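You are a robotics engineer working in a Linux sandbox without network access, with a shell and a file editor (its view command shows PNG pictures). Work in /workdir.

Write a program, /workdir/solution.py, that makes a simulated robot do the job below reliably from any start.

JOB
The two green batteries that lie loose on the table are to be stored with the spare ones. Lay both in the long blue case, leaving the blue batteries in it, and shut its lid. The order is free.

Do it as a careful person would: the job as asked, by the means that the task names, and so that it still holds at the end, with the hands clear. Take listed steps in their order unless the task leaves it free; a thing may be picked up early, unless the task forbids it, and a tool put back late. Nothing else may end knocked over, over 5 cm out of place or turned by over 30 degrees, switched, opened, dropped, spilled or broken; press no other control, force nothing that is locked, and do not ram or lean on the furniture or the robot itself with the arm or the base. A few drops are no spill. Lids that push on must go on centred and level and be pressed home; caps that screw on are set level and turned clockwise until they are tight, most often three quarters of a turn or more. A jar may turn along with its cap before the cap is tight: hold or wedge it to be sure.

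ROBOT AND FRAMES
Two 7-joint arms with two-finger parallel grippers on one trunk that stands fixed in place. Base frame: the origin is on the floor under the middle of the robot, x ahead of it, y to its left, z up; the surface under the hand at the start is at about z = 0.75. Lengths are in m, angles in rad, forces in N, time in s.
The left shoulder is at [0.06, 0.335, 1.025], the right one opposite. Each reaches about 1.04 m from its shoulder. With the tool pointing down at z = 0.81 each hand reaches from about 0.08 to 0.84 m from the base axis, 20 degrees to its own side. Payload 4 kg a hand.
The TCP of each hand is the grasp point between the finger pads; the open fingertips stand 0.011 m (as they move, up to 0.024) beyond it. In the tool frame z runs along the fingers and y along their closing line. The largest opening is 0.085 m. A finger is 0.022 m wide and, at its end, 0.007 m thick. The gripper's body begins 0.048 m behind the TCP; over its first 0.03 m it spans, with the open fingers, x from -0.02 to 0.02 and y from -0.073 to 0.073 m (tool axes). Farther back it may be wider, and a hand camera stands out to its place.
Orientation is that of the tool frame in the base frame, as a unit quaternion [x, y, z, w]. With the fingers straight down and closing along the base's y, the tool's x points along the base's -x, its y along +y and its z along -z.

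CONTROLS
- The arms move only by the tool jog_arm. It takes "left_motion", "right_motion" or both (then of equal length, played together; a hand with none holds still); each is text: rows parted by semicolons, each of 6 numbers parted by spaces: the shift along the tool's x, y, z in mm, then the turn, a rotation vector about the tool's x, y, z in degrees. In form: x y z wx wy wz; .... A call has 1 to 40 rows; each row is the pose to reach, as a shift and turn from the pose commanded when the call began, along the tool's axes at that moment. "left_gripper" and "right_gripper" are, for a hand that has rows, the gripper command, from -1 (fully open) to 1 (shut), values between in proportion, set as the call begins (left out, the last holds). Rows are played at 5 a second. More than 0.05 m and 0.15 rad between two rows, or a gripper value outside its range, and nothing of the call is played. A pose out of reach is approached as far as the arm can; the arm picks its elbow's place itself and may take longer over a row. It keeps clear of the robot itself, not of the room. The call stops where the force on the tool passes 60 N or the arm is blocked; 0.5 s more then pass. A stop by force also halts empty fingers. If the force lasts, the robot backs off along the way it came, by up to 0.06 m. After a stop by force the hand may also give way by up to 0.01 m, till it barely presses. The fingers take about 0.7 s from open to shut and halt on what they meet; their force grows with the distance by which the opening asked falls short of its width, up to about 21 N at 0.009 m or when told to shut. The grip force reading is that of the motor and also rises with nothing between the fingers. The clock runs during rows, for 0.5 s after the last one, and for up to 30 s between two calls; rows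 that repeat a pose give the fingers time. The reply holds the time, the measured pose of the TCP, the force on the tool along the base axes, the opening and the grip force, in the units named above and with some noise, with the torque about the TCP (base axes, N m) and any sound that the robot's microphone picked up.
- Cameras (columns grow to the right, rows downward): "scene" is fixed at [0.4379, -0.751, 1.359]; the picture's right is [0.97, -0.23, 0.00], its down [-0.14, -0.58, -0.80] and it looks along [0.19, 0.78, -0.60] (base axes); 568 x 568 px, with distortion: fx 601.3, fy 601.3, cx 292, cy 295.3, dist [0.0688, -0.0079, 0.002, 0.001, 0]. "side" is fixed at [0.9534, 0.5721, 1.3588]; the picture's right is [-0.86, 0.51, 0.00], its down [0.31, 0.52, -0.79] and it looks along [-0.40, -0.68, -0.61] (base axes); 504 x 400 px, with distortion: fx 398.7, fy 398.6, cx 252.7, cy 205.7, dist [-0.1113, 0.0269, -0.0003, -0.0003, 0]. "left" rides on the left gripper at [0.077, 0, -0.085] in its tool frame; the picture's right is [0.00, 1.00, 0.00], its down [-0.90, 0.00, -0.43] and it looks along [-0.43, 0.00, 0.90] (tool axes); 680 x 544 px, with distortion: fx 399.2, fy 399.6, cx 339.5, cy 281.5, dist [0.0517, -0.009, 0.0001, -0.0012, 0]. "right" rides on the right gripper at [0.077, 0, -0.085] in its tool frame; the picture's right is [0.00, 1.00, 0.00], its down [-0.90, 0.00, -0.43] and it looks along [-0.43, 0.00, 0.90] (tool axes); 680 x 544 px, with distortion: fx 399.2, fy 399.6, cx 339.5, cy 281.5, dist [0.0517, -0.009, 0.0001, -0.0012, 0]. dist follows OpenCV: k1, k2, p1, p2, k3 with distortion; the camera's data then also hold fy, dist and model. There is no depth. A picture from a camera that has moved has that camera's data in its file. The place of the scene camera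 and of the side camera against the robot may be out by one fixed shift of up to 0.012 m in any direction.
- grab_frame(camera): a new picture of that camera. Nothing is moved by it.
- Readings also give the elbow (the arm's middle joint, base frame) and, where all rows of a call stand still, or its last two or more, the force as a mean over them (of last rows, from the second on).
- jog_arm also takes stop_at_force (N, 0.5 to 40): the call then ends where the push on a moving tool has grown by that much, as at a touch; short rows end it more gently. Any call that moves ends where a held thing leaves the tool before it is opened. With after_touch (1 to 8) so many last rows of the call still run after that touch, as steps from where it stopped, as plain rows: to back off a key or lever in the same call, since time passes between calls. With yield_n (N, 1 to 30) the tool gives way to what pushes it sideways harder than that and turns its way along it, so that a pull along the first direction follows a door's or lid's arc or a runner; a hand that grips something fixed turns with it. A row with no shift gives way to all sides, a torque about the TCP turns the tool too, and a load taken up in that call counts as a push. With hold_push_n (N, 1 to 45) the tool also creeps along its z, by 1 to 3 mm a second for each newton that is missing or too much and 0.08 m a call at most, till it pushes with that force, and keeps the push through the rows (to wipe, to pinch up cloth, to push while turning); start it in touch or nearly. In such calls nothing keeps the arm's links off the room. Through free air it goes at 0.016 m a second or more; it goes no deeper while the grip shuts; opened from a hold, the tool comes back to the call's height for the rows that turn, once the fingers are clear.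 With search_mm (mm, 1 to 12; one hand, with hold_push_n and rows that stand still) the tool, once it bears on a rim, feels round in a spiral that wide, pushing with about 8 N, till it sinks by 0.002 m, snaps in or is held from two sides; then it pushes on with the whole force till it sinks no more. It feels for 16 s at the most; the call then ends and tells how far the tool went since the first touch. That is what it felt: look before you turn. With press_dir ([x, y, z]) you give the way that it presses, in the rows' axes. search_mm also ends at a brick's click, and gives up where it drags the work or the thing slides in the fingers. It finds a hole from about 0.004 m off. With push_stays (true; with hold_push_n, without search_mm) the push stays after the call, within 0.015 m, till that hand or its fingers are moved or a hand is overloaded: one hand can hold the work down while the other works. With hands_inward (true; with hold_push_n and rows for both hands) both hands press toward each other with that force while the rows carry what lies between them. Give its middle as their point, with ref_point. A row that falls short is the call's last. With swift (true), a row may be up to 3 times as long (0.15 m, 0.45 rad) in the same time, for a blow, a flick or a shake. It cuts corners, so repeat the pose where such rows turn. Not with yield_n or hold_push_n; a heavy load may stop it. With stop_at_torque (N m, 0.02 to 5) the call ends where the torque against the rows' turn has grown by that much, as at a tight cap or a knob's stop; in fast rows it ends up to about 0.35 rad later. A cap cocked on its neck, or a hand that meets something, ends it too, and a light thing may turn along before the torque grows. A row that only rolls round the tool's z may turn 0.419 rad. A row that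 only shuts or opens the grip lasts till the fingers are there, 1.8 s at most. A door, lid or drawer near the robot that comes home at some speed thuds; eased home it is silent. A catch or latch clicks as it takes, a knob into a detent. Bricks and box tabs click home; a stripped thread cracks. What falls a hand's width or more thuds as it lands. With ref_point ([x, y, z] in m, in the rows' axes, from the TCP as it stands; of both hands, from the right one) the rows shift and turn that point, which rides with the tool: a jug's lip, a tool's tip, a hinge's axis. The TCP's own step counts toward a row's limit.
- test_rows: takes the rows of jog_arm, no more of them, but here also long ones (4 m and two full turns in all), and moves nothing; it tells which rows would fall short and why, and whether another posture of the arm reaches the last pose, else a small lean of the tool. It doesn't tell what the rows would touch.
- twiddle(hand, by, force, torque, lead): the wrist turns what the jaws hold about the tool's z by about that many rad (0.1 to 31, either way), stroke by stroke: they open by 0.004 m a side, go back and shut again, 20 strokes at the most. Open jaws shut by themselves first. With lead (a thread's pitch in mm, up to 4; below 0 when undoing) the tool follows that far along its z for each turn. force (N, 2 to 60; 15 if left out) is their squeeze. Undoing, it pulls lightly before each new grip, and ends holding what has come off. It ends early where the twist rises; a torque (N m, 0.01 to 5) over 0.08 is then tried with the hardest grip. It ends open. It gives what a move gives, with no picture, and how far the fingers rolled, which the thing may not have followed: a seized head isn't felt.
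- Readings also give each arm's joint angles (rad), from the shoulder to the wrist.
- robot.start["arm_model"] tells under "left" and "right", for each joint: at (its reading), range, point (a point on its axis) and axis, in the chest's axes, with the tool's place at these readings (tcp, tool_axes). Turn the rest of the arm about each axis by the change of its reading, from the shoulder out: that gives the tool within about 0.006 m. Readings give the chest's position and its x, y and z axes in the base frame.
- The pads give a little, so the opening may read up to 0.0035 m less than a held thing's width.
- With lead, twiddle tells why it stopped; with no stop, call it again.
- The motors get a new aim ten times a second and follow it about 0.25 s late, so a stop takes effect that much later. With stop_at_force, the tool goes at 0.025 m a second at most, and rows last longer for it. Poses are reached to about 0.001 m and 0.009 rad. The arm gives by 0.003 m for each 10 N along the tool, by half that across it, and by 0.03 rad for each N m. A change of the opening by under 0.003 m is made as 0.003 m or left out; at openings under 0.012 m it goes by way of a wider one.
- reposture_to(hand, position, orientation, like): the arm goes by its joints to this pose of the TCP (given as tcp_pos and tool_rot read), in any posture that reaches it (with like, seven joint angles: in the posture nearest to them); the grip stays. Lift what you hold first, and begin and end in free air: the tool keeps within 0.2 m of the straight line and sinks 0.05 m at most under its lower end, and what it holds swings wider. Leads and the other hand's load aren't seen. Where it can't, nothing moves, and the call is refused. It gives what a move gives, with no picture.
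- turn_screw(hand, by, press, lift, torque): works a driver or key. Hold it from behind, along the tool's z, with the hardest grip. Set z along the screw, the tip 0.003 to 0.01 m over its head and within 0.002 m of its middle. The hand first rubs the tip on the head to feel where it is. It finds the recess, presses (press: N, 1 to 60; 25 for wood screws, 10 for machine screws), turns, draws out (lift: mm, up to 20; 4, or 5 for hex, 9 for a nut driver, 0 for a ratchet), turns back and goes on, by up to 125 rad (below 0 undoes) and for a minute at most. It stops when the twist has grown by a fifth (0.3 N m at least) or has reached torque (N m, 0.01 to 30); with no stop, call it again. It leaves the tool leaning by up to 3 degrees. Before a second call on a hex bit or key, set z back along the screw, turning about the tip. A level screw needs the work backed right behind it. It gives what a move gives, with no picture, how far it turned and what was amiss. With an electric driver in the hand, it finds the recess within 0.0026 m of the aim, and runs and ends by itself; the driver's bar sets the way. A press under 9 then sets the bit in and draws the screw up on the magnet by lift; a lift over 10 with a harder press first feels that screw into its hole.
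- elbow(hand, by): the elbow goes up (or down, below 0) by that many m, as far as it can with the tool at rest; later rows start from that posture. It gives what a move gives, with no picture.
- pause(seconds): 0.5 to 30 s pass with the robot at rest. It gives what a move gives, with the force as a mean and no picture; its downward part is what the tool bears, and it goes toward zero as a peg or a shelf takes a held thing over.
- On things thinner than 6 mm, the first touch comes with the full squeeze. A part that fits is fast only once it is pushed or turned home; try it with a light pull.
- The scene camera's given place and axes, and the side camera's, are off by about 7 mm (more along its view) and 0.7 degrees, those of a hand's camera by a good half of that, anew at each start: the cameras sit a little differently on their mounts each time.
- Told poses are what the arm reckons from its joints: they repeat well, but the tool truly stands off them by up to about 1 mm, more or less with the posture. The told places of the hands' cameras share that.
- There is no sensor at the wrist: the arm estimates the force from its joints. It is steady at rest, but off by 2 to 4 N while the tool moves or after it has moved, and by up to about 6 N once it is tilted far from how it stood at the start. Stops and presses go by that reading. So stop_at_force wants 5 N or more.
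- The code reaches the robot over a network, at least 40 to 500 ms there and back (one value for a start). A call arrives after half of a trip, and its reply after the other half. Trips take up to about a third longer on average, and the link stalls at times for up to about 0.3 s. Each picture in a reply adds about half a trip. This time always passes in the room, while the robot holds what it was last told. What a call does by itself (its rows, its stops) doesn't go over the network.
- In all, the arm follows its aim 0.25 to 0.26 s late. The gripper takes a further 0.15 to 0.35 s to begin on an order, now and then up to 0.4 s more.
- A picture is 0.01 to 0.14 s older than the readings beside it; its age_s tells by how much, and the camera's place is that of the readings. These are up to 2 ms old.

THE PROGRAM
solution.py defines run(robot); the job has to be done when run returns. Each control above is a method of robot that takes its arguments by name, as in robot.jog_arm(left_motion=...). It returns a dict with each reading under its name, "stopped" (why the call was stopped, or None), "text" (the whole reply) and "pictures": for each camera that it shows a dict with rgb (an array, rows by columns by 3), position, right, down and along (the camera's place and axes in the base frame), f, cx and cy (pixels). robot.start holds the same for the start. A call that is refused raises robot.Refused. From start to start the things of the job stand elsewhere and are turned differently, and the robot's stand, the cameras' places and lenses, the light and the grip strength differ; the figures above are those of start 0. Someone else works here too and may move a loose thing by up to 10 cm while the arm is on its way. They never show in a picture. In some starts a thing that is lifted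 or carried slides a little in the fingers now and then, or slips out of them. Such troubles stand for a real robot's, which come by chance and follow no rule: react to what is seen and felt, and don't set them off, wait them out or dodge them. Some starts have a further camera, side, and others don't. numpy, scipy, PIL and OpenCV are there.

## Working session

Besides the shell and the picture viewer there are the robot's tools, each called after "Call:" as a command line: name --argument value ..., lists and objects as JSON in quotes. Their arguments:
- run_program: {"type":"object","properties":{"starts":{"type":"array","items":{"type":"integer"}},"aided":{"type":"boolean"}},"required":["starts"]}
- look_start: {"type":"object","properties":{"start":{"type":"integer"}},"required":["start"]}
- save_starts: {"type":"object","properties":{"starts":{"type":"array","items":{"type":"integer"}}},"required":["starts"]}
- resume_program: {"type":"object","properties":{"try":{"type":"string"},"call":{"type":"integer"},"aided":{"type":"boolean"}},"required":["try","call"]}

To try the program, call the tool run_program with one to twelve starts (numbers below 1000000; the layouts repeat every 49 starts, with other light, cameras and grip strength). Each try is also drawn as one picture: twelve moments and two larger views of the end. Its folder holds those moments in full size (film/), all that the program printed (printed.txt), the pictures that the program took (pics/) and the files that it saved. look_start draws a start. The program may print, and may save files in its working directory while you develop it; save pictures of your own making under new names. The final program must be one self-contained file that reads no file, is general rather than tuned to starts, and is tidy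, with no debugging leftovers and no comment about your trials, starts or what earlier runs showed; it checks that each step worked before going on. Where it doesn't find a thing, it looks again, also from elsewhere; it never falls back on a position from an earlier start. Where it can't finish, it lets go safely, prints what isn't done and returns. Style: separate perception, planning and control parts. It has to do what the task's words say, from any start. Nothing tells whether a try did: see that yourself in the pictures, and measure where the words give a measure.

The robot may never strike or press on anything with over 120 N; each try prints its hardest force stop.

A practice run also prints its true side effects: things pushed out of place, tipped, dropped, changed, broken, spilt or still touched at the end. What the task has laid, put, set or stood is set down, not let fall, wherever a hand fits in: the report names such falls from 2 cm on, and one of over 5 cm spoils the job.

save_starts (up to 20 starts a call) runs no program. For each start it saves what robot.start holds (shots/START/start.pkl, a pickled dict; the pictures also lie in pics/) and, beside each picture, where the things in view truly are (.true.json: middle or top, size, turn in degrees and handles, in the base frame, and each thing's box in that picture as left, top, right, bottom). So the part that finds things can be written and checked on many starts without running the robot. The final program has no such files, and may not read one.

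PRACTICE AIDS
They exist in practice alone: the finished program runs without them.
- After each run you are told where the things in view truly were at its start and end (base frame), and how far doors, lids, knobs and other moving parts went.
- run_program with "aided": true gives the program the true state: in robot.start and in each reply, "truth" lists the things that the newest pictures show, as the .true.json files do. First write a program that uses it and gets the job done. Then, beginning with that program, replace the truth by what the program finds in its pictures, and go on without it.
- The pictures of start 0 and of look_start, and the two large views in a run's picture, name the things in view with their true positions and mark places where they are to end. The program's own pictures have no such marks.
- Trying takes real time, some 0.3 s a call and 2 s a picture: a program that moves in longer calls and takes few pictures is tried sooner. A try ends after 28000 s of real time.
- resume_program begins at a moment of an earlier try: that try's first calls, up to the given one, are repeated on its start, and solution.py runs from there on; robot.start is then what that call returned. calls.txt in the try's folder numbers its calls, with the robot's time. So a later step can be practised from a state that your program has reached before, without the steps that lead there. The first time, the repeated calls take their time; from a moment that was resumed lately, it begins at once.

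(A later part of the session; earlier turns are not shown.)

```bash
cd /workdir; cat > summ.py <<'E'
import json,pickle,glob,numpy as np
def truth(s,root='shots'):
    allt={}
    for f in sorted(glob.glob(f'{root}/{s}/pics/000_*.true.json')):
        c=f.split('000_')[1].split('.')[0]
        for x in json.load(open(f))['things']:
            k=(x['name'],tuple(x.get('centre',x.get('top'))))
            allt.setdefault(k,x)
            if 'box' in x: allt[k].setdefault('cams',[]).append(c[:2])
    T=list(allt.values())
    b=[x for x in T if x['name']=='remote battery']
    c=[x for x in T if x['name']=='blue case' and 'top' in x][0]
    l=[x for x in T if x['name']=='blue case lid'][0]
    n=[x for x in T if x['name']=='new battery']
    return T,b,c,l,n
if __name__=='__main__':
  for s in range(49):
    T,b,c,l,n=truth(s)
    a=np.radians(c['yaw']);R=np.array([[np.cos(a),np.sin(a)],[-np.sin(a),np.cos(a)]])
    loc=lambda p:np.round(R@(np.array(p[:2])-c['top'][:2])*1000).astype(int).tolist()
    print(s,'case',c['top'],c['size'],c['yaw'],'lid',l['now'],loc(l['pivot']),'new',[loc(x['centre']) for x in n],'| ',[(x['centre'],x['yaw'],''.join(x.get('cams',[]))) for x in b])
E
python3 summ.py
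```

```text
0 case [0.58, -0.136, 0.754] [0.192, 0.066] 173.0 lid 79.9 [0, 37] new [[-58, 13], [-64, -4], [-66, -20]] |  [([0.774, -0.313, 0.757], 136.0, 'leriscsi'), ([0.765, 0.234, 0.757], 109.0, 'lescsi')]
1 case [0.54, -0.051, 0.754] [0.192, 0.066] 5.0 lid 79.9 [0, 37] new [[-66, -20], [-64, -4], [-58, 13]] |  [([0.667, -0.171, 0.757], -49.0, 'leriscsi'), ([0.798, 0.251, 0.757], 179.0, 'lescsi')]
2 case [0.744, -0.047, 0.754] [0.192, 0.066] 50.0 lid 79.9 [0, 38] new [[-58, 13], [-64, -4], [-66, -20]] |  [([0.821, -0.282, 0.757], -132.0, 'scsi'), ([0.965, 0.219, 0.757], -142.0, 'lescsi')]
3 case [0.627, -0.094, 0.754] [0.192, 0.066] 88.0 lid 79.9 [0, 38] new [[-58, 13], [-64, -4], [-66, -20]] |  [([0.93, 0.025, 0.757], 74.0, 'leriscsi'), ([0.617, 0.083, 0.757], -6.0, 'leriscsi')]
4 case [0.927, 0.004, 0.754] [0.192, 0.066] 109.0 lid 79.9 [0, 37] new [] |  [([0.729, -0.176, 0.757], -114.0, 'leriscsi'), ([0.758, 0.188, 0.757], 49.0, 'leriscsi')]
5 case [0.698, 0.029, 0.754] [0.192, 0.066] -119.0 lid 79.9 [0, 38] new [[-65, -20], [-64, -5], [-57, 13]] |  [([0.692, -0.19, 0.757], 68.0, 'riscsi'), ([0.799, 0.409, 0.757], 7.0, 'lescsi')]
6 case [0.685, 0.009, 0.754] [0.192, 0.066] 164.0 lid 79.9 [1, 38] new [[-66, -19], [-64, -4]] |  [([0.834, -0.149, 0.757], -27.0, 'leriscsi'), ([0.768, 0.254, 0.757], -65.0, 'leriscsi')]
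7 case [0.806, 0.152, 0.754] [0.192, 0.066] -116.0 lid 79.9 [0, 38] new [[-66, -20], [-64, -4]] |  [([0.963, -0.149, 0.757], 164.0, 'riscsi'), ([0.695, 0.228, 0.757], 61.0, 'leriscsi')]
8 case [0.585, 0.159, 0.754] [0.192, 0.066] -154.0 lid 79.9 [0, 38] new [[-66, -20], [-63, -5], [-58, 13]] |  [([0.867, -0.182, 0.757], 125.0, 'scsi'), ([0.657, 0.263, 0.757], 3.0, 'lescsi')]
9 case [0.563, 0.19, 0.754] [0.192, 0.066] 80.0 lid 79.9 [0, 38] new [[-64, -4], [-67, -20], [-58, 13]] |  [([0.813, -0.077, 0.757], -179.0, 'riscsi'), ([0.776, 0.209, 0.757], -164.0, 'scsi')]
10 case [0.651, 0.041, 0.754] [0.192, 0.066] 70.0 lid 79.9 [0, 37] new [[-64, -4], [-66, -20], [-58, 13]] |  [([0.752, 0.004, 0.757], -65.0, 'scsi'), ([0.77, 0.155, 0.757], -18.0, 'leriscsi')]
11 case [0.761, -0.162, 0.754] [0.192, 0.066] 130.0 lid 79.9 [0, 38] new [[-58, 13], [-64, -3]] |  [([0.635, -0.331, 0.757], -73.0, 'riscsi'), ([0.786, 0.214, 0.757], -128.0, 'lescsi')]
12 case [0.588, 0.099, 0.754] [0.192, 0.066] -106.0 lid 79.9 [0, 37] new [[-66, -20], [-64, -5], [-58, 13]] |  [([0.744, -0.197, 0.757], -39.0, 'riscsi'), ([0.747, 0.183, 0.757], 41.0, 'leriscsi')]
13 case [0.651, 0.122, 0.754] [0.192, 0.066] 77.0 lid 79.9 [-1, 38] new [[-58, 12], [-64, -4], [-66, -20]] |  [([0.873, -0.134, 0.757], 85.0, 'riscsi'), ([0.917, 0.164, 0.757], 62.0, 'lescsi')]
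14 case [0.671, 0.043, 0.754] [0.192, 0.066] -64.0 lid 79.9 [1, 38] new [[-66, -20], [-63, -5], [-58, 13]] |  [([0.831, -0.139, 0.757], -149.0, 'leriscsi'), ([0.817, 0.088, 0.757], -64.0, 'leriscsi')]
15 case [0.879, 0.226, 0.754] [0.192, 0.066] 30.0 lid 79.9 [0, 37] new [] |  [([0.711, -0.051, 0.757], 165.0, 'lescsi'), ([0.55, 0.33, 0.757], 52.0, 'lescsi')]
16 case [0.797, 0.113, 0.754] [0.192, 0.066] 178.0 lid 79.9 [0, 38] new [[-66, -20], [-64, -4], [-58, 13]] |  [([0.643, -0.163, 0.757], 10.0, 'riscsi'), ([0.642, -0.047, 0.757], 161.0, 'leriscsi')]
17 case [0.67, -0.171, 0.754] [0.192, 0.066] -97.0 lid 79.9 [0, 37] new [[-66, -20], [-64, -5], [-58, 13]] |  [([0.868, -0.178, 0.757], 56.0, 'riscsi'), ([0.787, -0.005, 0.757], -91.0, 'lescsi')]
18 case [0.722, 0.072, 0.754] [0.192, 0.066] -159.0 lid 79.9 [-1, 38] new [[-66, -21], [-64, -4], [-58, 13]] |  [([0.668, -0.276, 0.757], -177.0, 'riscsi'), ([0.748, 0.189, 0.757], -59.0, 'leriscsi')]
19 case [0.782, -0.084, 0.754] [0.192, 0.066] 78.0 lid 79.9 [0, 38] new [] |  [([0.673, -0.212, 0.757], 96.0, 'leriscsi'), ([0.545, 0.418, 0.757], 42.0, 'lescsi')]
20 case [0.823, 0.013, 0.754] [0.192, 0.066] -27.0 lid 79.9 [0, 37] new [[-66, -20], [-64, -5], [-58, 13]] |  [([0.738, -0.37, 0.757], 84.0, 'riscsi'), ([0.874, 0.129, 0.757], -178.0, 'lescsi')]
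21 case [0.751, 0.109, 0.754] [0.192, 0.066] 90.0 lid 79.9 [0, 38] new [[-58, 13], [-64, -4], [-66, -20]] |  [([0.683, -0.228, 0.757], 13.0, 'riscsi'), ([0.585, 0.209, 0.757], -3.0, 'leriscsi')]
22 case [0.782, 0.04, 0.754] [0.192, 0.066] -32.0 lid 79.9 [0, 38] new [[-66, -21], [-64, -5], [-58, 12]] |  [([0.653, -0.164, 0.757], -45.0, 'riscsi'), ([0.714, 0.358, 0.757], -27.0, 'lescsi')]
23 case [0.776, 0.056, 0.754] [0.192, 0.066] 20.0 lid 79.9 [0, 37] new [[-66, -21], [-64, -4], [-58, 13]] |  [([0.685, -0.133, 0.757], -154.0, 'leriscsi'), ([0.719, 0.337, 0.757], 178.0, 'lescsi')]
24 case [0.66, 0.106, 0.754] [0.192, 0.066] 38.0 lid 79.9 [0, 37] new [[-58, 12], [-64, -4], [-66, -21]] |  [([0.748, -0.211, 0.757], 71.0, 'riscsi'), ([0.855, 0.149, 0.757], 151.0, 'lescsi')]
25 case [0.593, -0.159, 0.754] [0.192, 0.066] 48.0 lid 79.9 [0, 38] new [[-66, -21], [-64, -4], [-59, 13]] |  [([0.646, -0.314, 0.757], -18.0, 'leriscsi'), ([0.78, 0.218, 0.757], -125.0, 'lescsi')]
26 case [0.72, 0.009, 0.754] [0.192, 0.066] -78.0 lid 79.9 [0, 38] new [[-66, -20], [-64, -4], [-58, 13]] |  [([0.615, -0.129, 0.757], -69.0, 'leriscsi'), ([0.731, 0.379, 0.757], 57.0, 'lescsi')]
27 case [0.547, 0.267, 0.754] [0.192, 0.066] 112.0 lid 79.9 [0, 38] new [[-58, 13], [-64, -4], [-66, -21]] |  [([0.644, 0.1, 0.757], -102.0, 'leriscsi'), ([0.883, 0.309, 0.757], 135.0, 'lescsi')]
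28 case [0.614, 0.051, 0.754] [0.192, 0.066] 73.0 lid 79.9 [0, 38] new [[-64, -4], [-66, -20], [-58, 13]] |  [([0.685, -0.145, 0.757], 96.0, 'leriscsi'), ([0.615, 0.212, 0.757], 137.0, 'lescsi')]
29 case [0.812, 0.02, 0.754] [0.192, 0.066] -37.0 lid 79.9 [0, 38] new [] |  [([0.664, -0.091, 0.757], -23.0, 'leriscsi'), ([0.543, 0.209, 0.757], 22.0, 'leriscsi')]
30 case [0.732, 0.083, 0.754] [0.192, 0.066] -81.0 lid 79.9 [0, 37] new [[-66, -21], [-63, -4], [-58, 12]] |  [([0.641, -0.186, 0.757], 6.0, 'riscsi'), ([0.717, 0.233, 0.757], -109.0, 'leriscsi')]
31 case [0.824, 0.078, 0.754] [0.192, 0.066] 35.0 lid 79.9 [0, 38] new [[-58, 13]] |  [([0.658, 0.016, 0.757], -77.0, 'leriscsi'), ([0.598, 0.123, 0.757], -48.0, 'leriscsi')]
32 case [0.584, 0.11, 0.754] [0.192, 0.066] -174.0 lid 79.9 [0, 37] new [[-65, -20], [-64, -4], [-58, 13]] |  [([0.683, -0.24, 0.757], -128.0, 'riscsi'), ([0.782, 0.332, 0.757], -3.0, 'leriscsi')]
33 case [0.68, -0.022, 0.754] [0.192, 0.066] -125.0 lid 79.9 [0, 38] new [[-67, -20], [-64, -5], [-58, 13]] |  [([0.855, -0.086, 0.757], 112.0, 'riscsi'), ([0.788, 0.331, 0.757], 76.0, 'leriscsi')]
34 case [0.646, -0.188, 0.754] [0.192, 0.066] 176.0 lid 79.9 [0, 38] new [[-58, 13], [-64, -3], [-66, -20]] |  [([0.804, -0.249, 0.757], -125.0, 'riscsi'), ([0.691, 0.225, 0.757], -137.0, 'lescsi')]
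35 case [0.784, -0.062, 0.754] [0.192, 0.066] -149.0 lid 79.9 [0, 37] new [[-66, -20], [-64, -4]] |  [([0.711, -0.196, 0.757], 92.0, 'leriscsi'), ([0.672, 0.247, 0.757], -113.0, 'lescsi')]
36 case [0.771, 0.081, 0.754] [0.192, 0.066] 89.0 lid 79.9 [0, 38] new [[-58, 13], [-64, -4]] |  [([0.858, -0.227, 0.757], -106.0, 'scsi'), ([0.573, 0.234, 0.757], -15.0, 'lescsi')]
37 case [0.58, -0.197, 0.754] [0.192, 0.066] -6.0 lid 79.9 [0, 37] new [[-66, -20], [-64, -4], [-58, 13]] |  [([0.599, -0.088, 0.757], 166.0, 'leriscsi'), ([0.693, 0.359, 0.757], -103.0, 'scsi')]
38 case [0.611, -0.145, 0.754] [0.192, 0.066] 89.0 lid 79.9 [0, 38] new [[-58, 13], [-64, -4], [-67, -20]] |  [([0.702, -0.28, 0.757], 127.0, 'leriscsi'), ([0.588, 0.025, 0.757], -91.0, 'leriscsi')]
39 case [0.765, -0.162, 0.754] [0.192, 0.066] 35.0 lid 79.9 [1, 37] new [[-64, -4], [-58, 13], [-66, -20]] |  [([0.673, 0.032, 0.757], 89.0, 'leriscsi'), ([0.827, 0.204, 0.757], -20.0, 'lescsi')]
40 case [0.789, -0.038, 0.754] [0.192, 0.066] -46.0 lid 79.9 [0, 37] new [[-66, -20], [-64, -4], [-58, 13]] |  [([0.928, -0.196, 0.757], -51.0, 'riscsi'), ([0.837, 0.409, 0.757], -25.0, 'lescsi')]
41 case [0.641, 0.078, 0.754] [0.192, 0.066] -161.0 lid 79.9 [0, 38] new [[-66, -20], [-64, -4], [-58, 13]] |  [([0.737, -0.312, 0.757], -122.0, 'riscsi'), ([0.797, 0.006, 0.757], -103.0, 'lescsi')]
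42 case [0.792, 0.078, 0.754] [0.192, 0.066] 133.0 lid 79.9 [1, 38] new [] |  [([0.705, -0.319, 0.757], 155.0, 'riscsi'), ([0.623, -0.017, 0.757], -151.0, 'leriscsi')]
43 case [0.652, 0.253, 0.754] [0.192, 0.066] 174.0 lid 79.9 [0, 37] new [[-66, -20], [-64, -4], [-58, 13]] |  [([0.913, 0.009, 0.757], -129.0, 'scsi'), ([0.683, 0.139, 0.757], -55.0, 'lescsi')]
44 case [0.43, 0.161, 0.754] [0.192, 0.066] -142.0 lid 79.9 [0, 38] new [[-66, -21], [-64, -4], [-59, 13]] |  [([0.583, -0.233, 0.757], -145.0, 'riscsi'), ([0.767, 0.225, 0.757], 110.0, 'leriscsi')]
45 case [0.874, -0.04, 0.754] [0.192, 0.066] 117.0 lid 79.9 [0, 38] new [] |  [([0.678, -0.07, 0.757], 0.0, 'leriscsi'), ([0.744, 0.304, 0.757], 158.0, 'leriscsi')]
46 case [0.85, -0.03, 0.754] [0.192, 0.066] -18.0 lid 79.9 [-1, 38] new [] |  [([0.716, -0.232, 0.757], -45.0, 'leriscsi'), ([0.826, 0.201, 0.757], -88.0, 'lescsi')]
47 case [0.636, -0.075, 0.754] [0.192, 0.066] -35.0 lid 79.9 [0, 38] new [[-64, -5], [-66, -21], [-58, 13]] |  [([0.759, -0.149, 0.757], -89.0, 'riscsi'), ([0.908, 0.187, 0.757], 79.0, 'leriscsi')]
48 case [0.767, 0.027, 0.754] [0.192, 0.066] -49.0 lid 79.9 [0, 38] new [[-66, -21], [-63, -4]] |  [([0.702, -0.285, 0.757], 70.0, 'leriscsi'), ([0.638, 0.154, 0.757], 161.0, 'leriscsi')]
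```

```bash
cd /workdir; cat > mont.py <<'E'
import pickle,numpy as np,cv2,sys
cam=sys.argv[1]; ss=list(map(int,sys.argv[2].split(',')))
ims=[]
for s in ss:
    d=pickle.load(open(f'shots/{s}/start.pkl','rb'))
    im=d['pictures'][cam]['rgb'].copy()
    cv2.putText(im,str(s),(5,25),0,0.9,(255,0,0),2)
    ims.append(im)
n=int(sys.argv[3])
while len(ims)%n: ims.append(ims[0]*0)
M=np.vstack([np.hstack(ims[i:i+n]) for i in range(0,len(ims),n)])
cv2.imwrite('pics/m.png',M[...,::-1])
E
python3 mont.py scene 0,1,2,3,4,5,6,7,8 3
```

```text
(no output)
```

View /workdir/pics/m.png

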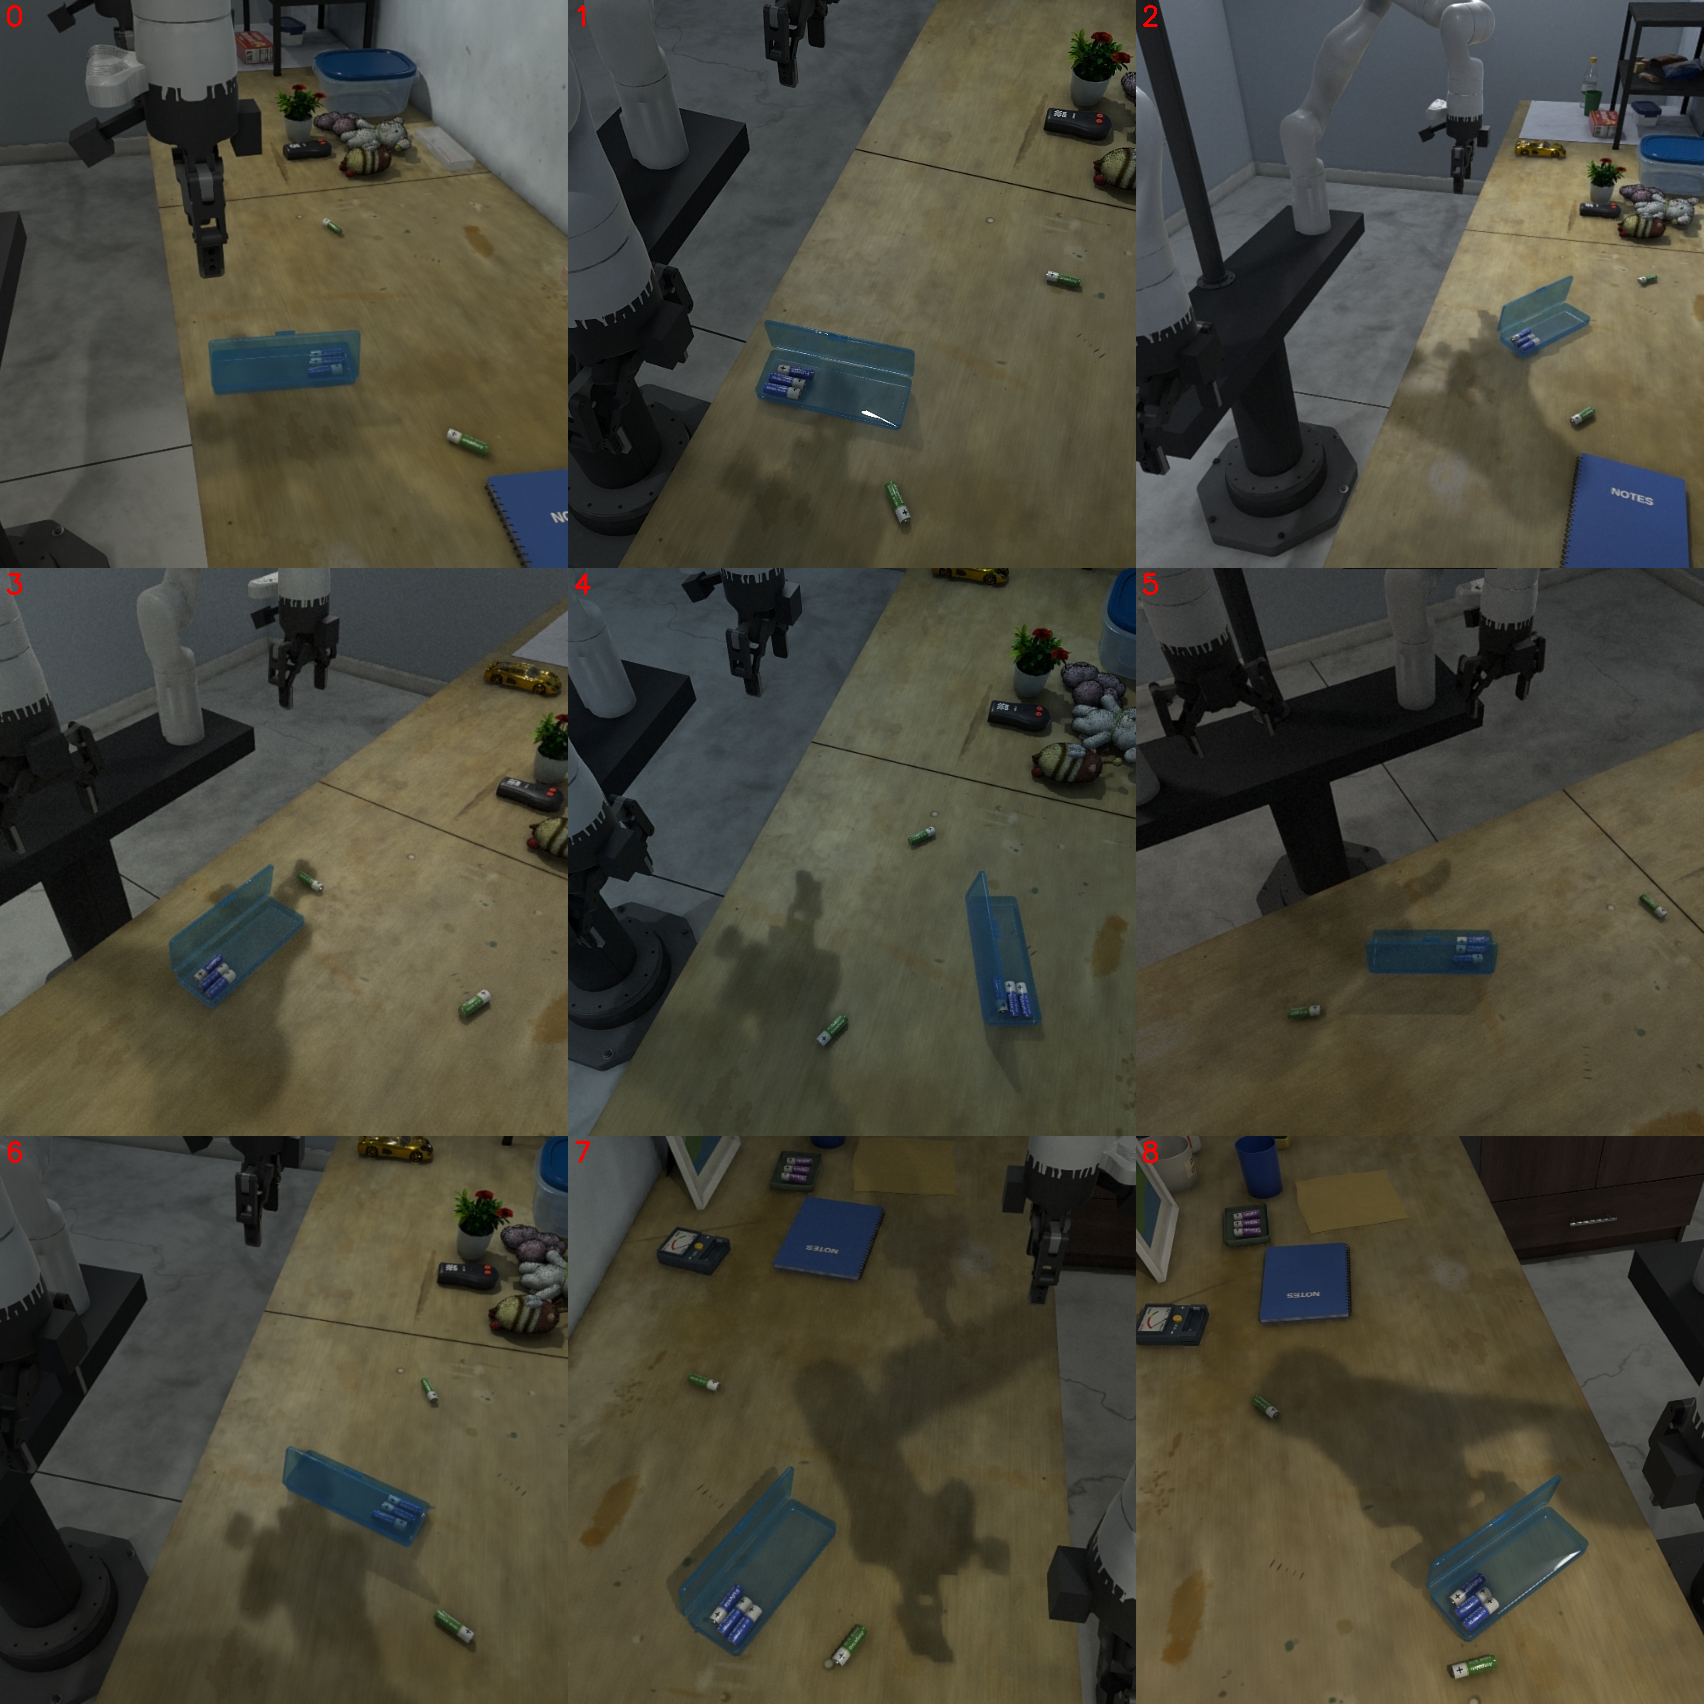

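```bash
cd /workdir; python3 mont.py left 3,6,10,14,27,44 3
```

```text
(no output)
```

View /workdir/pics/m.png

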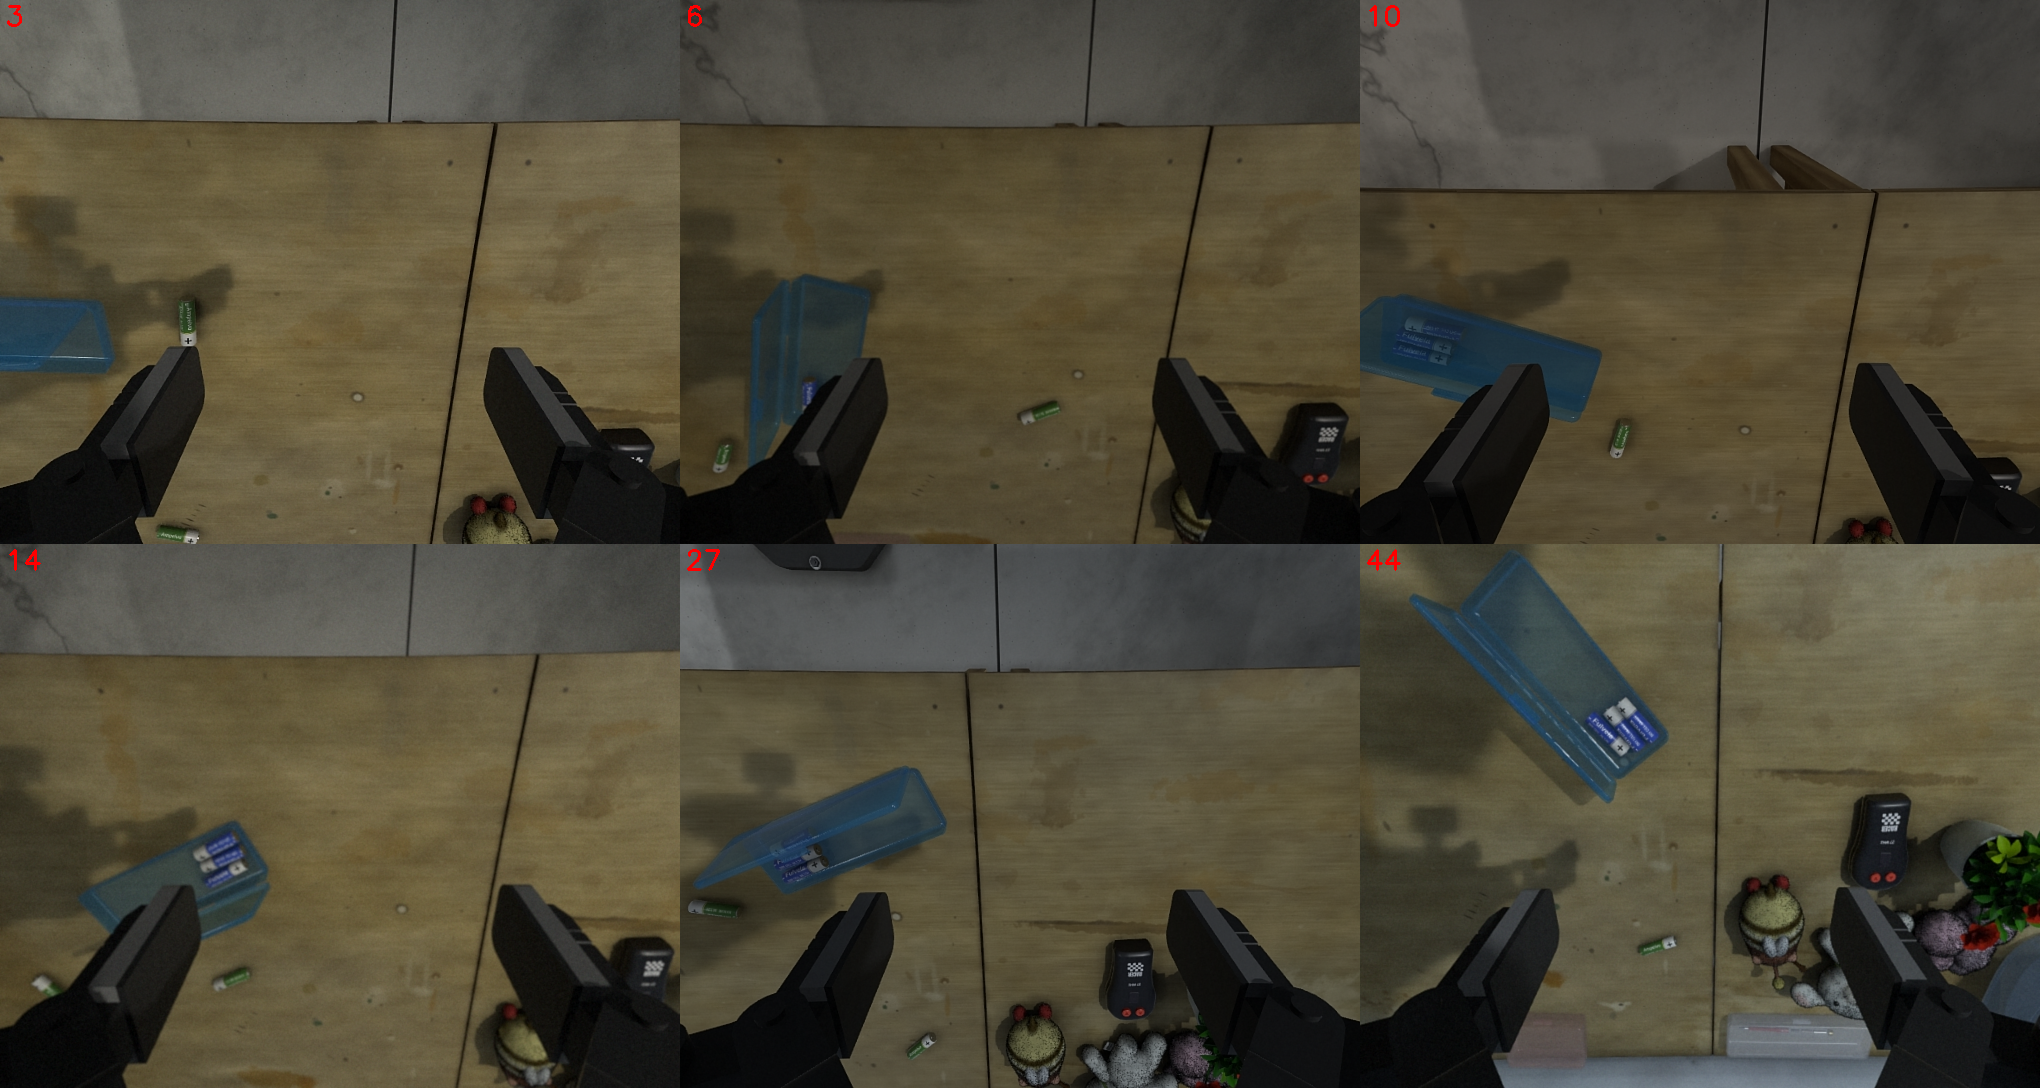

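```bash
cd /workdir; cat > solution.py <<'E'
import numpy as np, pickle, time
from scipy.spatial.transform import Rotation as Rot
def run(robot):
    st=robot.start
    cmd={h:(np.array(st[h+'_tcp_pos']),Rot.from_quat(st[h+'_tool_rot'])) for h in('left','right')}
    def rows(h,p,R,step=0.04,ang=0.13):
        p0,R0=cmd[h]
        d=R0.inv().apply(np.array(p)-p0); w=(R0.inv()*R).as_rotvec()
        n=max(1,int(np.ceil(max(np.linalg.norm(d)/step,np.linalg.norm(w)/ang))))
        return '; '.join(' '.join('%.2f'%v for v in np.r_[d*1000*k/n,np.degrees(w)*k/n]) for k in range(1,n+1))
    def go(h,p,R,**kw):
        m=rows(h,p,R)
        t=robot.test_rows(**{h+'_motion':m}); print('TEST',{k:v for k,v in t.items() if k!='pictures'})
        r=robot.jog_arm(**{h+'_motion':m},**kw)
        cmd[h]=(np.array(p),R)
        print(r['text']); print(list(r.keys()),list(r['pictures']),r['stopped'])
        return r
    def frame(z,x):
        z=np.array(z,float);z/=np.linalg.norm(z);x=np.array(x,float);x-=z*(x@z);x/=np.linalg.norm(x)
        return Rot.from_matrix(np.c_[x,np.cross(z,x),z])
    down=frame([0,0,-1],[-1,0,0])
    go('left',[0.5,0.15,1.0],down)
    go('right',[0.5,-0.12,1.02],frame([0,0.9,-0.43],[0,-0.43,-0.9]) if False else frame([0,0,-1],[0,-1,0]))
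    go('right',[0.5,-0.12,1.02],frame([0,0.85,-0.5],[0,-0.5,-0.85]))
    shots=[]
    for R in (down,frame([0,0,-1],[0,1,0])):
        go('left',[0.5,0.15,1.0],R)
        for g in (-1,-0.2,0.3,0.67):
            r=robot.jog_arm(left_motion='0 0 0 0 0 0',left_gripper=g)
            print(g,r['left_grip_width'],r['left_grasp_force'],r['t'],list(r['pictures']))
            f=robot.grab_frame(camera='right')
            print(f['text'])
            shots.append((r,f))
    pickle.dump(shots,open('shots.pkl','wb'))
    t=robot.test_rows(left_motion='-700 0 0 0 0 0; 0 -900 0 0 0 0');print(t)
E
```

```text
(no output)
```

Call:
run_program --starts '[0]' --aided true

```text
start 0: the program ran to its end; ended at 21 s after 27 calls; force stops 0; side effects: none; picture: runs/004_start0/film.png
truly, at the start (base frame, m): remote battery middle [0.774, -0.313, 0.757], turned 136.0 degrees; blue case top [0.58, -0.136, 0.754], turned 173.0 degrees; remote battery middle [0.765, 0.234, 0.757], turned 109.0 degrees; blue case lid middle [0.575, -0.172, 0.809], turned to 79.9 degrees (shut 0.0, open 95.0); blue case middle [0.58, -0.136, 0.76], turned 173.0 degrees; new battery middle [0.636, -0.156, 0.761], turned -3.0 degrees; new battery middle [0.644, -0.14, 0.761], turned 172.0 degrees; new battery middle [0.648, -0.124, 0.761], turned 175.0 degrees
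truly, at the end (base frame, m): remote battery middle [0.774, -0.313, 0.757], turned 136.0 degrees; blue case top [0.58, -0.136, 0.754], turned 173.0 degrees; remote battery middle [0.765, 0.234, 0.757], turned 109.0 degrees; blue case lid middle [0.575, -0.172, 0.809], turned to 79.9 degrees (shut 0.0, open 95.0); blue case middle [0.58, -0.136, 0.76], turned 173.0 degrees; new battery middle [0.636, -0.156, 0.761], turned -3.0 degrees; new battery middle [0.644, -0.14, 0.761], turned 172.0 degrees; new battery middle [0.648, -0.124, 0.761], turned 175.0 degrees
truly, parts that move: blue case lid turns from 0 (shut) to 95 (open) degrees: 79.9 at the start, 79.9 to 79.9 on the way, 79.9 at the end
 [-0.13, -0.53, -0.75]
right_grip_width: 0.0851
right_grasp_force: 0.1
right_joint angles: [-0.51, 1.874, -2.646, 2.021, 1.515, 1.621, 3.06]
right_elbow: [0.4032, -0.5421, 0.902]
left joints allow a turn about the tool's z of: [0.0, -6.283]
chest position: [0.0001, 0.0, 1.0248]
chest axes: [[1.0, 0.0, 0.0], [0.0, 1.0, 0.0], [0.0, 0.0, 1.0]]
['stopped', 'text', 't', 'left_tcp_pos', 'left_tool_rot', 'left_force', 'left_torque', 'left_grip_width', 'left_grasp_force', 'left_joint angles', 'left_elbow', 'left hand out of reach, approached as far as the arm can', 'right_tcp_pos', 'right_tool_rot', 'right_force', 'right_torque', 'right_grip_width', 'right_grasp_force', 'right_joint angles', 'right_elbow', "left joints allow a turn about the tool's z of", 'chest position', 'chest axes', 'truth', 'pictures'] [] None
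-1 0.0851 0.0 16.9 []
taken
-0.2 0.0511 0.0 18.4 []
taken
0.3 0.0303 0.0 19.8 []
taken
0.67 0.0144 0.0 21.1 []
taken
{'stopped': None, 'text': 'left hand would fall short: row 1, 2 (row 1: joint 6, 7 at its end (1 is at the shoulder); short by 0.65 m and 0.0 rad; another posture of the arm reaches the last pose)', 'left hand would fall short': 'row 1, 2 (row 1: joint 6, 7 at its end (1 is at the shoulder); short by 0.65 m and 0.0 rad; another posture of the arm reaches the last pose)', 'truth': [{'name': 'remote battery', 'centre': [0.774, -0.313, 0.757], 'size': [0.05, 0.014, 0.014], 'yaw': 136.0, 'tilt': 0, 'foot_top_z': [0.75, 0.764]}, {'name': 'blue case', 'top': [0.58, -0.136, 0.754], 'size': [0.192, 0.066], 'yaw': 173.0}, {'name': 'remote battery', 'centre': [0.765, 0.234, 0.757], 'size': [0.05, 0.014, 0.014], 'yaw': 109.0, 'tilt': 0, 'foot_top_z': [0.75, 0.764]}, {'name': 'blue case lid', 'centre': [0.575, -0.172, 0.809], 'handles': [[0.577, -0.162, 0.848]], 'moves': 'turns', 'axis': [0.99, -0.13, 0.0], 'pivot': [0.575, -0.173, 0.77], 'now': 79.9, 'shut_open': [0.0, 95.0]}, {'name': 'blue case', 'centre': [0.58, -0.136, 0.76], 'size': [0.2, 0.074, 0.02], 'yaw': 173.0, 'tilt': 0, 'foot_top_z': [0.75, 0.77]}, {'name': 'new battery', 'centre': [0.636, -0.156, 0.761], 'size': [0.05, 0.014, 0.014], 'yaw': -3.0, 'tilt': 7, 'foot_top_z': [0.753, 0.769]}, {'name': 'new battery', 'centre': [0.644, -0.14, 0.761], 'size': [0.05, 0.014, 0.014], 'yaw': 172.0, 'tilt': 7, 'foot_top_z': [0.753, 0.769]}, {'name': 'new battery', 'centre': [0.648, -0.124, 0.761], 'size': [0.05, 0.014, 0.014], 'yaw': 175.0, 'tilt': 7, 'foot_top_z': [0.753, 0.769]}], 'pictures': {}}
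```

```bash
cd /workdir; ls -R runs/004_start0 | head -60; cat runs/004_start0/calls.txt | cut -c1-250; head -120 runs/004_start0/printed.txt | cut -c1-420 | grep -v -e torque -e chest -e elbow -e grasp_force -e "^\['stopped" 
```

```text
runs/004_start0:
calls.txt
film
film.png
pics
printed.txt
shots.pkl
solution.py

runs/004_start0/film:
00_0s.png
01_0s.png
02_6s.png
03_6s.png
04_6s.png
05_12s.png
06_12s.png
07_18s.png
08_18s.png
09_18s.png
10_21s.png
11_21s.png

runs/004_start0/pics:
000_left.json
000_left.png
000_right.json
000_right.png
000_scene.json
000_scene.png
000_side.json
000_side.png
011_right.json
011_right.png
013_right.json
013_right.png
015_right.json
015_right.png
018_right.json
018_right.png
022_right.json
022_right.png
025_right.json
025_right.png
027_right.json
027_right.png
029_right.json
029_right.png
1 0.1 s test_rows
2 1.2 s jog_arm
3 1.3 s test_rows
4 4.1 s jog_arm
5 4.1 s test_rows
6 6.5 s jog_arm
7 6.5 s test_rows
8 7.3 s jog_arm
9 8.0 s jog_arm
10 8.1 s grab_frame
11 9.5 s jog_arm
12 9.5 s grab_frame
13 10.7 s jog_arm
14 10.8 s grab_frame
15 12.0 s jog_arm
16 12.0 s grab_frame
17 12.1 s test_rows
18 15.2 s jog_arm
19 16.9 s jog_arm
20 17.0 s grab_frame
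21 18.4 s jog_arm
22 18.4 s grab_frame
23 19.8 s jog_arm
24 19.9 s grab_frame
25 21.1 s jog_arm
26 21.1 s grab_frame
27 21.2 s test_rows
TEST {'stopped': None, 'text': 'every row is in reach', 'every row is in reach': '', 'truth': [{'name': 'remote battery', 'centre': [0.774, -0.313, 0.757], 'size': [0.05, 0.014, 0.014], 'yaw': 136.0, 'tilt': 0, 'foot_top_z': [0.75, 0.764]}, {'name': 'blue case', 'top': [0.58, -0.136, 0.754], 'size': [0.192, 0.066], 'yaw': 173.0}, {'name': 'remote battery', 'centre': [0.765, 0.234, 0.757], 'size': [0.05, 0.014, 0.014]
t: 1.2
left_tcp_pos: [0.4999, 0.1502, 0.9998]
left_tool_rot: [0.003, 1.0, 0.0, -0.001]
left_force: [-0.4, 1.2, 0.9]
left_grip_width: 0.0851
left_joint angles: [0.017, 0.501, -0.586, 1.436, 0.279, 1.288, 2.52]
right_tcp_pos: [0.4764, -0.2615, 1.0638]
right_tool_rot: [0.0, 1.0, 0.0, 0.001]
right_force: [-0.2, 0.1, -0.2]
right_grip_width: 0.0851
right_joint angles: [-0.611, 0.576, -1.326, 1.456, 0.559, 1.534, 2.449]
left joints allow a turn about the tool's z of: [1.222, -6.283]
TEST {'stopped': None, 'text': 'right hand would fall short: row 11, 12, 13 (row 11: joint 6, 7 at its end (1 is at the shoulder); short by 0.004 m and 0.052 rad; another posture of the arm reaches the last pose)', 'right hand would fall short': 'row 11, 12, 13 (row 11: joint 6, 7 at its end (1 is at the shoulder); short by 0.004 m and 0.052 rad; another posture of the arm reaches the last pose)', 'truth': [{'name': 
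t: 4.1
left_tcp_pos: [0.4999, 0.1505, 0.9999]
left_tool_rot: [0.002, 1.0, 0.0, 0.001]
left_force: [-0.4, 1.4, 0.5]
left_grip_width: 0.0851
left_joint angles: [0.017, 0.499, -0.586, 1.44, 0.281, 1.285, 2.519]
right_tcp_pos: [0.4943, -0.1453, 1.0271]
right_tool_rot: [-0.596, 0.803, 0.0, 0.001]
right_force: [-1.6, 0.9, 1.3]
right_grip_width: 0.0851
right_joint angles: [-0.185, 1.194, -2.018, 1.382, 1.243, 2.051, 3.054]
right hand out of reach, approached as far as the arm can: row 11 (row 11: joint 6, 7 at its end (1 is at the shoulder); short by 0.004 m and 0.052 rad)
right joints allow a turn about the tool's z of: [6.283, 0.0]
TEST {'stopped': None, 'text': 'every row is in reach', 'every row is in reach': '', 'truth': [{'name': 'remote battery', 'centre': [0.774, -0.313, 0.757], 'size': [0.05, 0.014, 0.014], 'yaw': 136.0, 'tilt': 0, 'foot_top_z': [0.75, 0.764]}, {'name': 'blue case', 'top': [0.58, -0.136, 0.754], 'size': [0.192, 0.066], 'yaw': 173.0}, {'name': 'remote battery', 'centre': [0.765, 0.234, 0.757], 'size': [0.05, 0.014, 0.014]
t: 6.5
left_tcp_pos: [0.4997, 0.1501, 1.0]
left_tool_rot: [0.002, 1.0, 0.0, 0.001]
left_force: [-0.3, 1.3, 0.4]
left_grip_width: 0.0851
left_joint angles: [0.017, 0.499, -0.586, 1.44, 0.281, 1.285, 2.519]
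right_tcp_pos: [0.4943, -0.1458, 1.0274]
right_tool_rot: [-0.518, 0.696, 0.297, 0.399]
right_force: [-6.8, 1.1, 0.2]
right_grip_width: 0.0851
right_joint angles: [-0.51, 1.873, -2.646, 2.019, 1.515, 1.623, 3.06]
right joints allow a turn about the tool's z of: [6.283, 0.0]
TEST {'stopped': None, 'text': 'every row is in reach', 'every row is in reach': '', 'truth': [{'name': 'remote battery', 'centre': [0.774, -0.313, 0.757], 'size': [0.05, 0.014, 0.014], 'yaw': 136.0, 'tilt': 0, 'foot_top_z': [0.75, 0.764]}, {'name': 'blue case', 'top': [0.58, -0.136, 0.754], 'size': [0.192, 0.066], 'yaw': 173.0}, {'name': 'remote battery', 'centre': [0.765, 0.234, 0.757], 'size': [0.05, 0.014, 0.014]
t: 7.3
left_tcp_pos: [0.4997, 0.1503, 0.9999]
left_tool_rot: [0.002, 1.0, 0.0, 0.001]
left_force: [-0.3, 1.3, 0.4]
left_mean force: [-0.23, 1.34, 0.45]
left_grip_width: 0.0851
left_joint angles: [0.017, 0.499, -0.586, 1.44, 0.281, 1.285, 2.519]
right_tcp_pos: [0.4941, -0.146, 1.027]
right_tool_rot: [-0.518, 0.695, 0.298, 0.399]
right_force: [-6.3, 1.7, -0.6]
right_mean force: [-6.45, 1.77, -0.57]
right_grip_width: 0.0851
right_joint angles: [-0.51, 1.874, -2.646, 2.021, 1.515, 1.621, 3.06]
left joints allow a turn about the tool's z of: [1.222, -6.283]
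-1 0.0851 0.0 8.0 []
taken
-0.2 0.0511 0.1 9.5 []
taken
0.3 0.0303 0.0 10.7 []
taken
0.67 0.0144 0.0 12.0 []
taken
TEST {'stopped': None, 'text': 'left hand would fall short: row 12, 13 (row 12: joint 6, 7 at its end (1 is at the shoulder); short by 0.002 m and 0.14 rad; another posture of the arm reaches the last pose)', 'left hand would fall short': 'row 12, 13 (row 12: joint 6, 7 at its end (1 is at the shoulder); short by 0.002 m and 0.14 rad; another posture of the arm reaches the last pose)', 'truth': [{'name': 'remote batt
t: 15.2
left_tcp_pos: [0.498, 0.15, 0.9987]
left_tool_rot: [0.607, 0.794, -0.001, 0.003]
left_force: [1.2, 2.6, 1.3]
left_grip_width: 0.0144
left_joint angles: [-0.197, 1.265, -2.037, 1.442, 1.293, 2.049, 3.061]
left hand out of reach, approached as far as the arm can: row 12 (row 12: joint 6, 7 at its end (1 is at the shoulder); short by 0.002 m and 0.14 rad)
right_tcp_pos: [0.4942, -0.1461, 1.027]
right_tool_rot: [-0.517, 0.696, 0.298, 0.4]
right_force: [-6.2, 1.8, -0.8]
right_grip_width: 0.0851
right_joint angles: [-0.51, 1.874, -2.646, 2.021, 1.515, 1.621, 3.06]
left joints allow a turn about the tool's z of: [0.0, -6.283]
```

View /workdir/runs/004_start0/film.png

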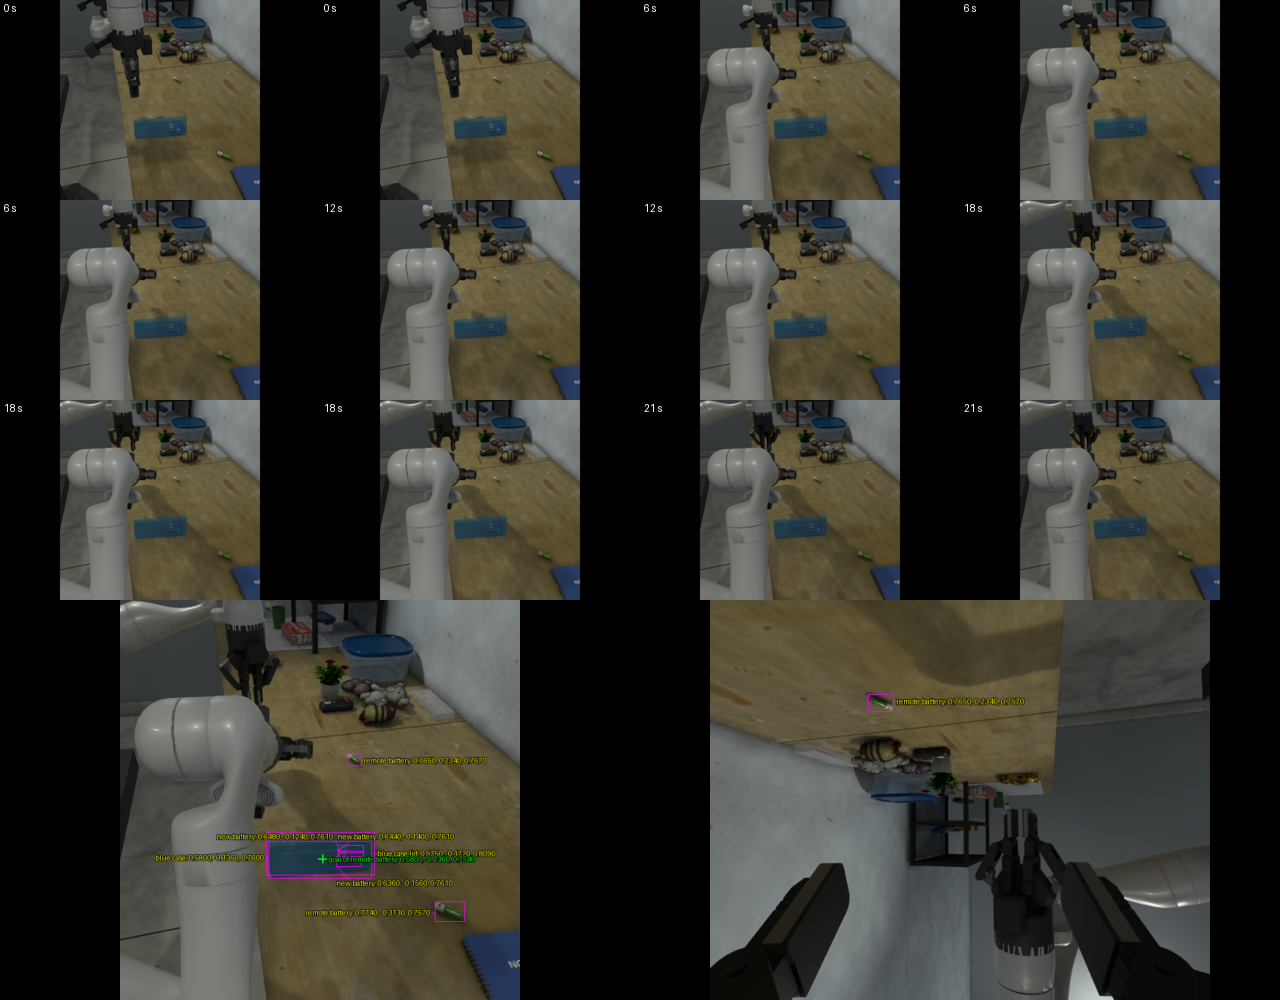

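```bash
cd /workdir; cat > g1.py <<'E'
import pickle,numpy as np,cv2
from scipy.spatial.transform import Rotation as Rot
S=pickle.load(open('runs/004_start0/shots.pkl','rb'))
def proj(c,P):
    R=np.array([c['right'],c['down'],c['along']]);q=(P-c['position'])@R.T
    x,y=q[...,0]/q[...,2],q[...,1]/q[...,2];r2=x*x+y*y;k=c['dist'];f=1+k[0]*r2+k[1]*r2*r2
    return np.stack([c['f']*x*f+c['cx'],c['fy']*y*f+c['cy']],-1)
out=[]
for i in (0,4,5,7):
    r,f=S[i];c=f['pictures']['right']
    R=Rot.from_quat(r['left_tool_rot']).as_matrix();p=np.array(r['left_tcp_pos'])
    a,z=np.meshgrid(np.arange(-130,130,0.6),np.arange(-200,40,0.6))
    ax=0 if i<4 else 1
    P=p+a[...,None]/1000*R[:,ax]+z[...,None]/1000*R[:,2]
    uv=proj(c,P).astype(np.float32)
    im=cv2.remap(c['rgb'],uv[...,0],uv[...,1],cv2.INTER_CUBIC)
    im=(255*(im/255.)**0.5).astype(np.uint8)
    for v in range(-120,130,20):
        x=int((v+130)/0.6);cv2.line(im,(x,0),(x,399),(255,255,0) if v==0 else (0,140,255),1);cv2.putText(im,str(v),(x,12),0,0.3,(255,0,0))
    for v in range(-200,40,20):
        y=int((v+200)/0.6);cv2.line(im,(0,y),(433,y),(255,255,0) if v==0 else (0,140,255),1);cv2.putText(im,str(v),(0,y),0,0.3,(255,0,0))
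    out.append(im)
M=np.vstack([np.hstack(out[:2]),np.hstack(out[2:])])
cv2.imwrite('pics/m.png',cv2.resize(M,None,fx=1.5,fy=1.5)[...,::-1])
E
python3 g1.py
```

```text
(no output)
```

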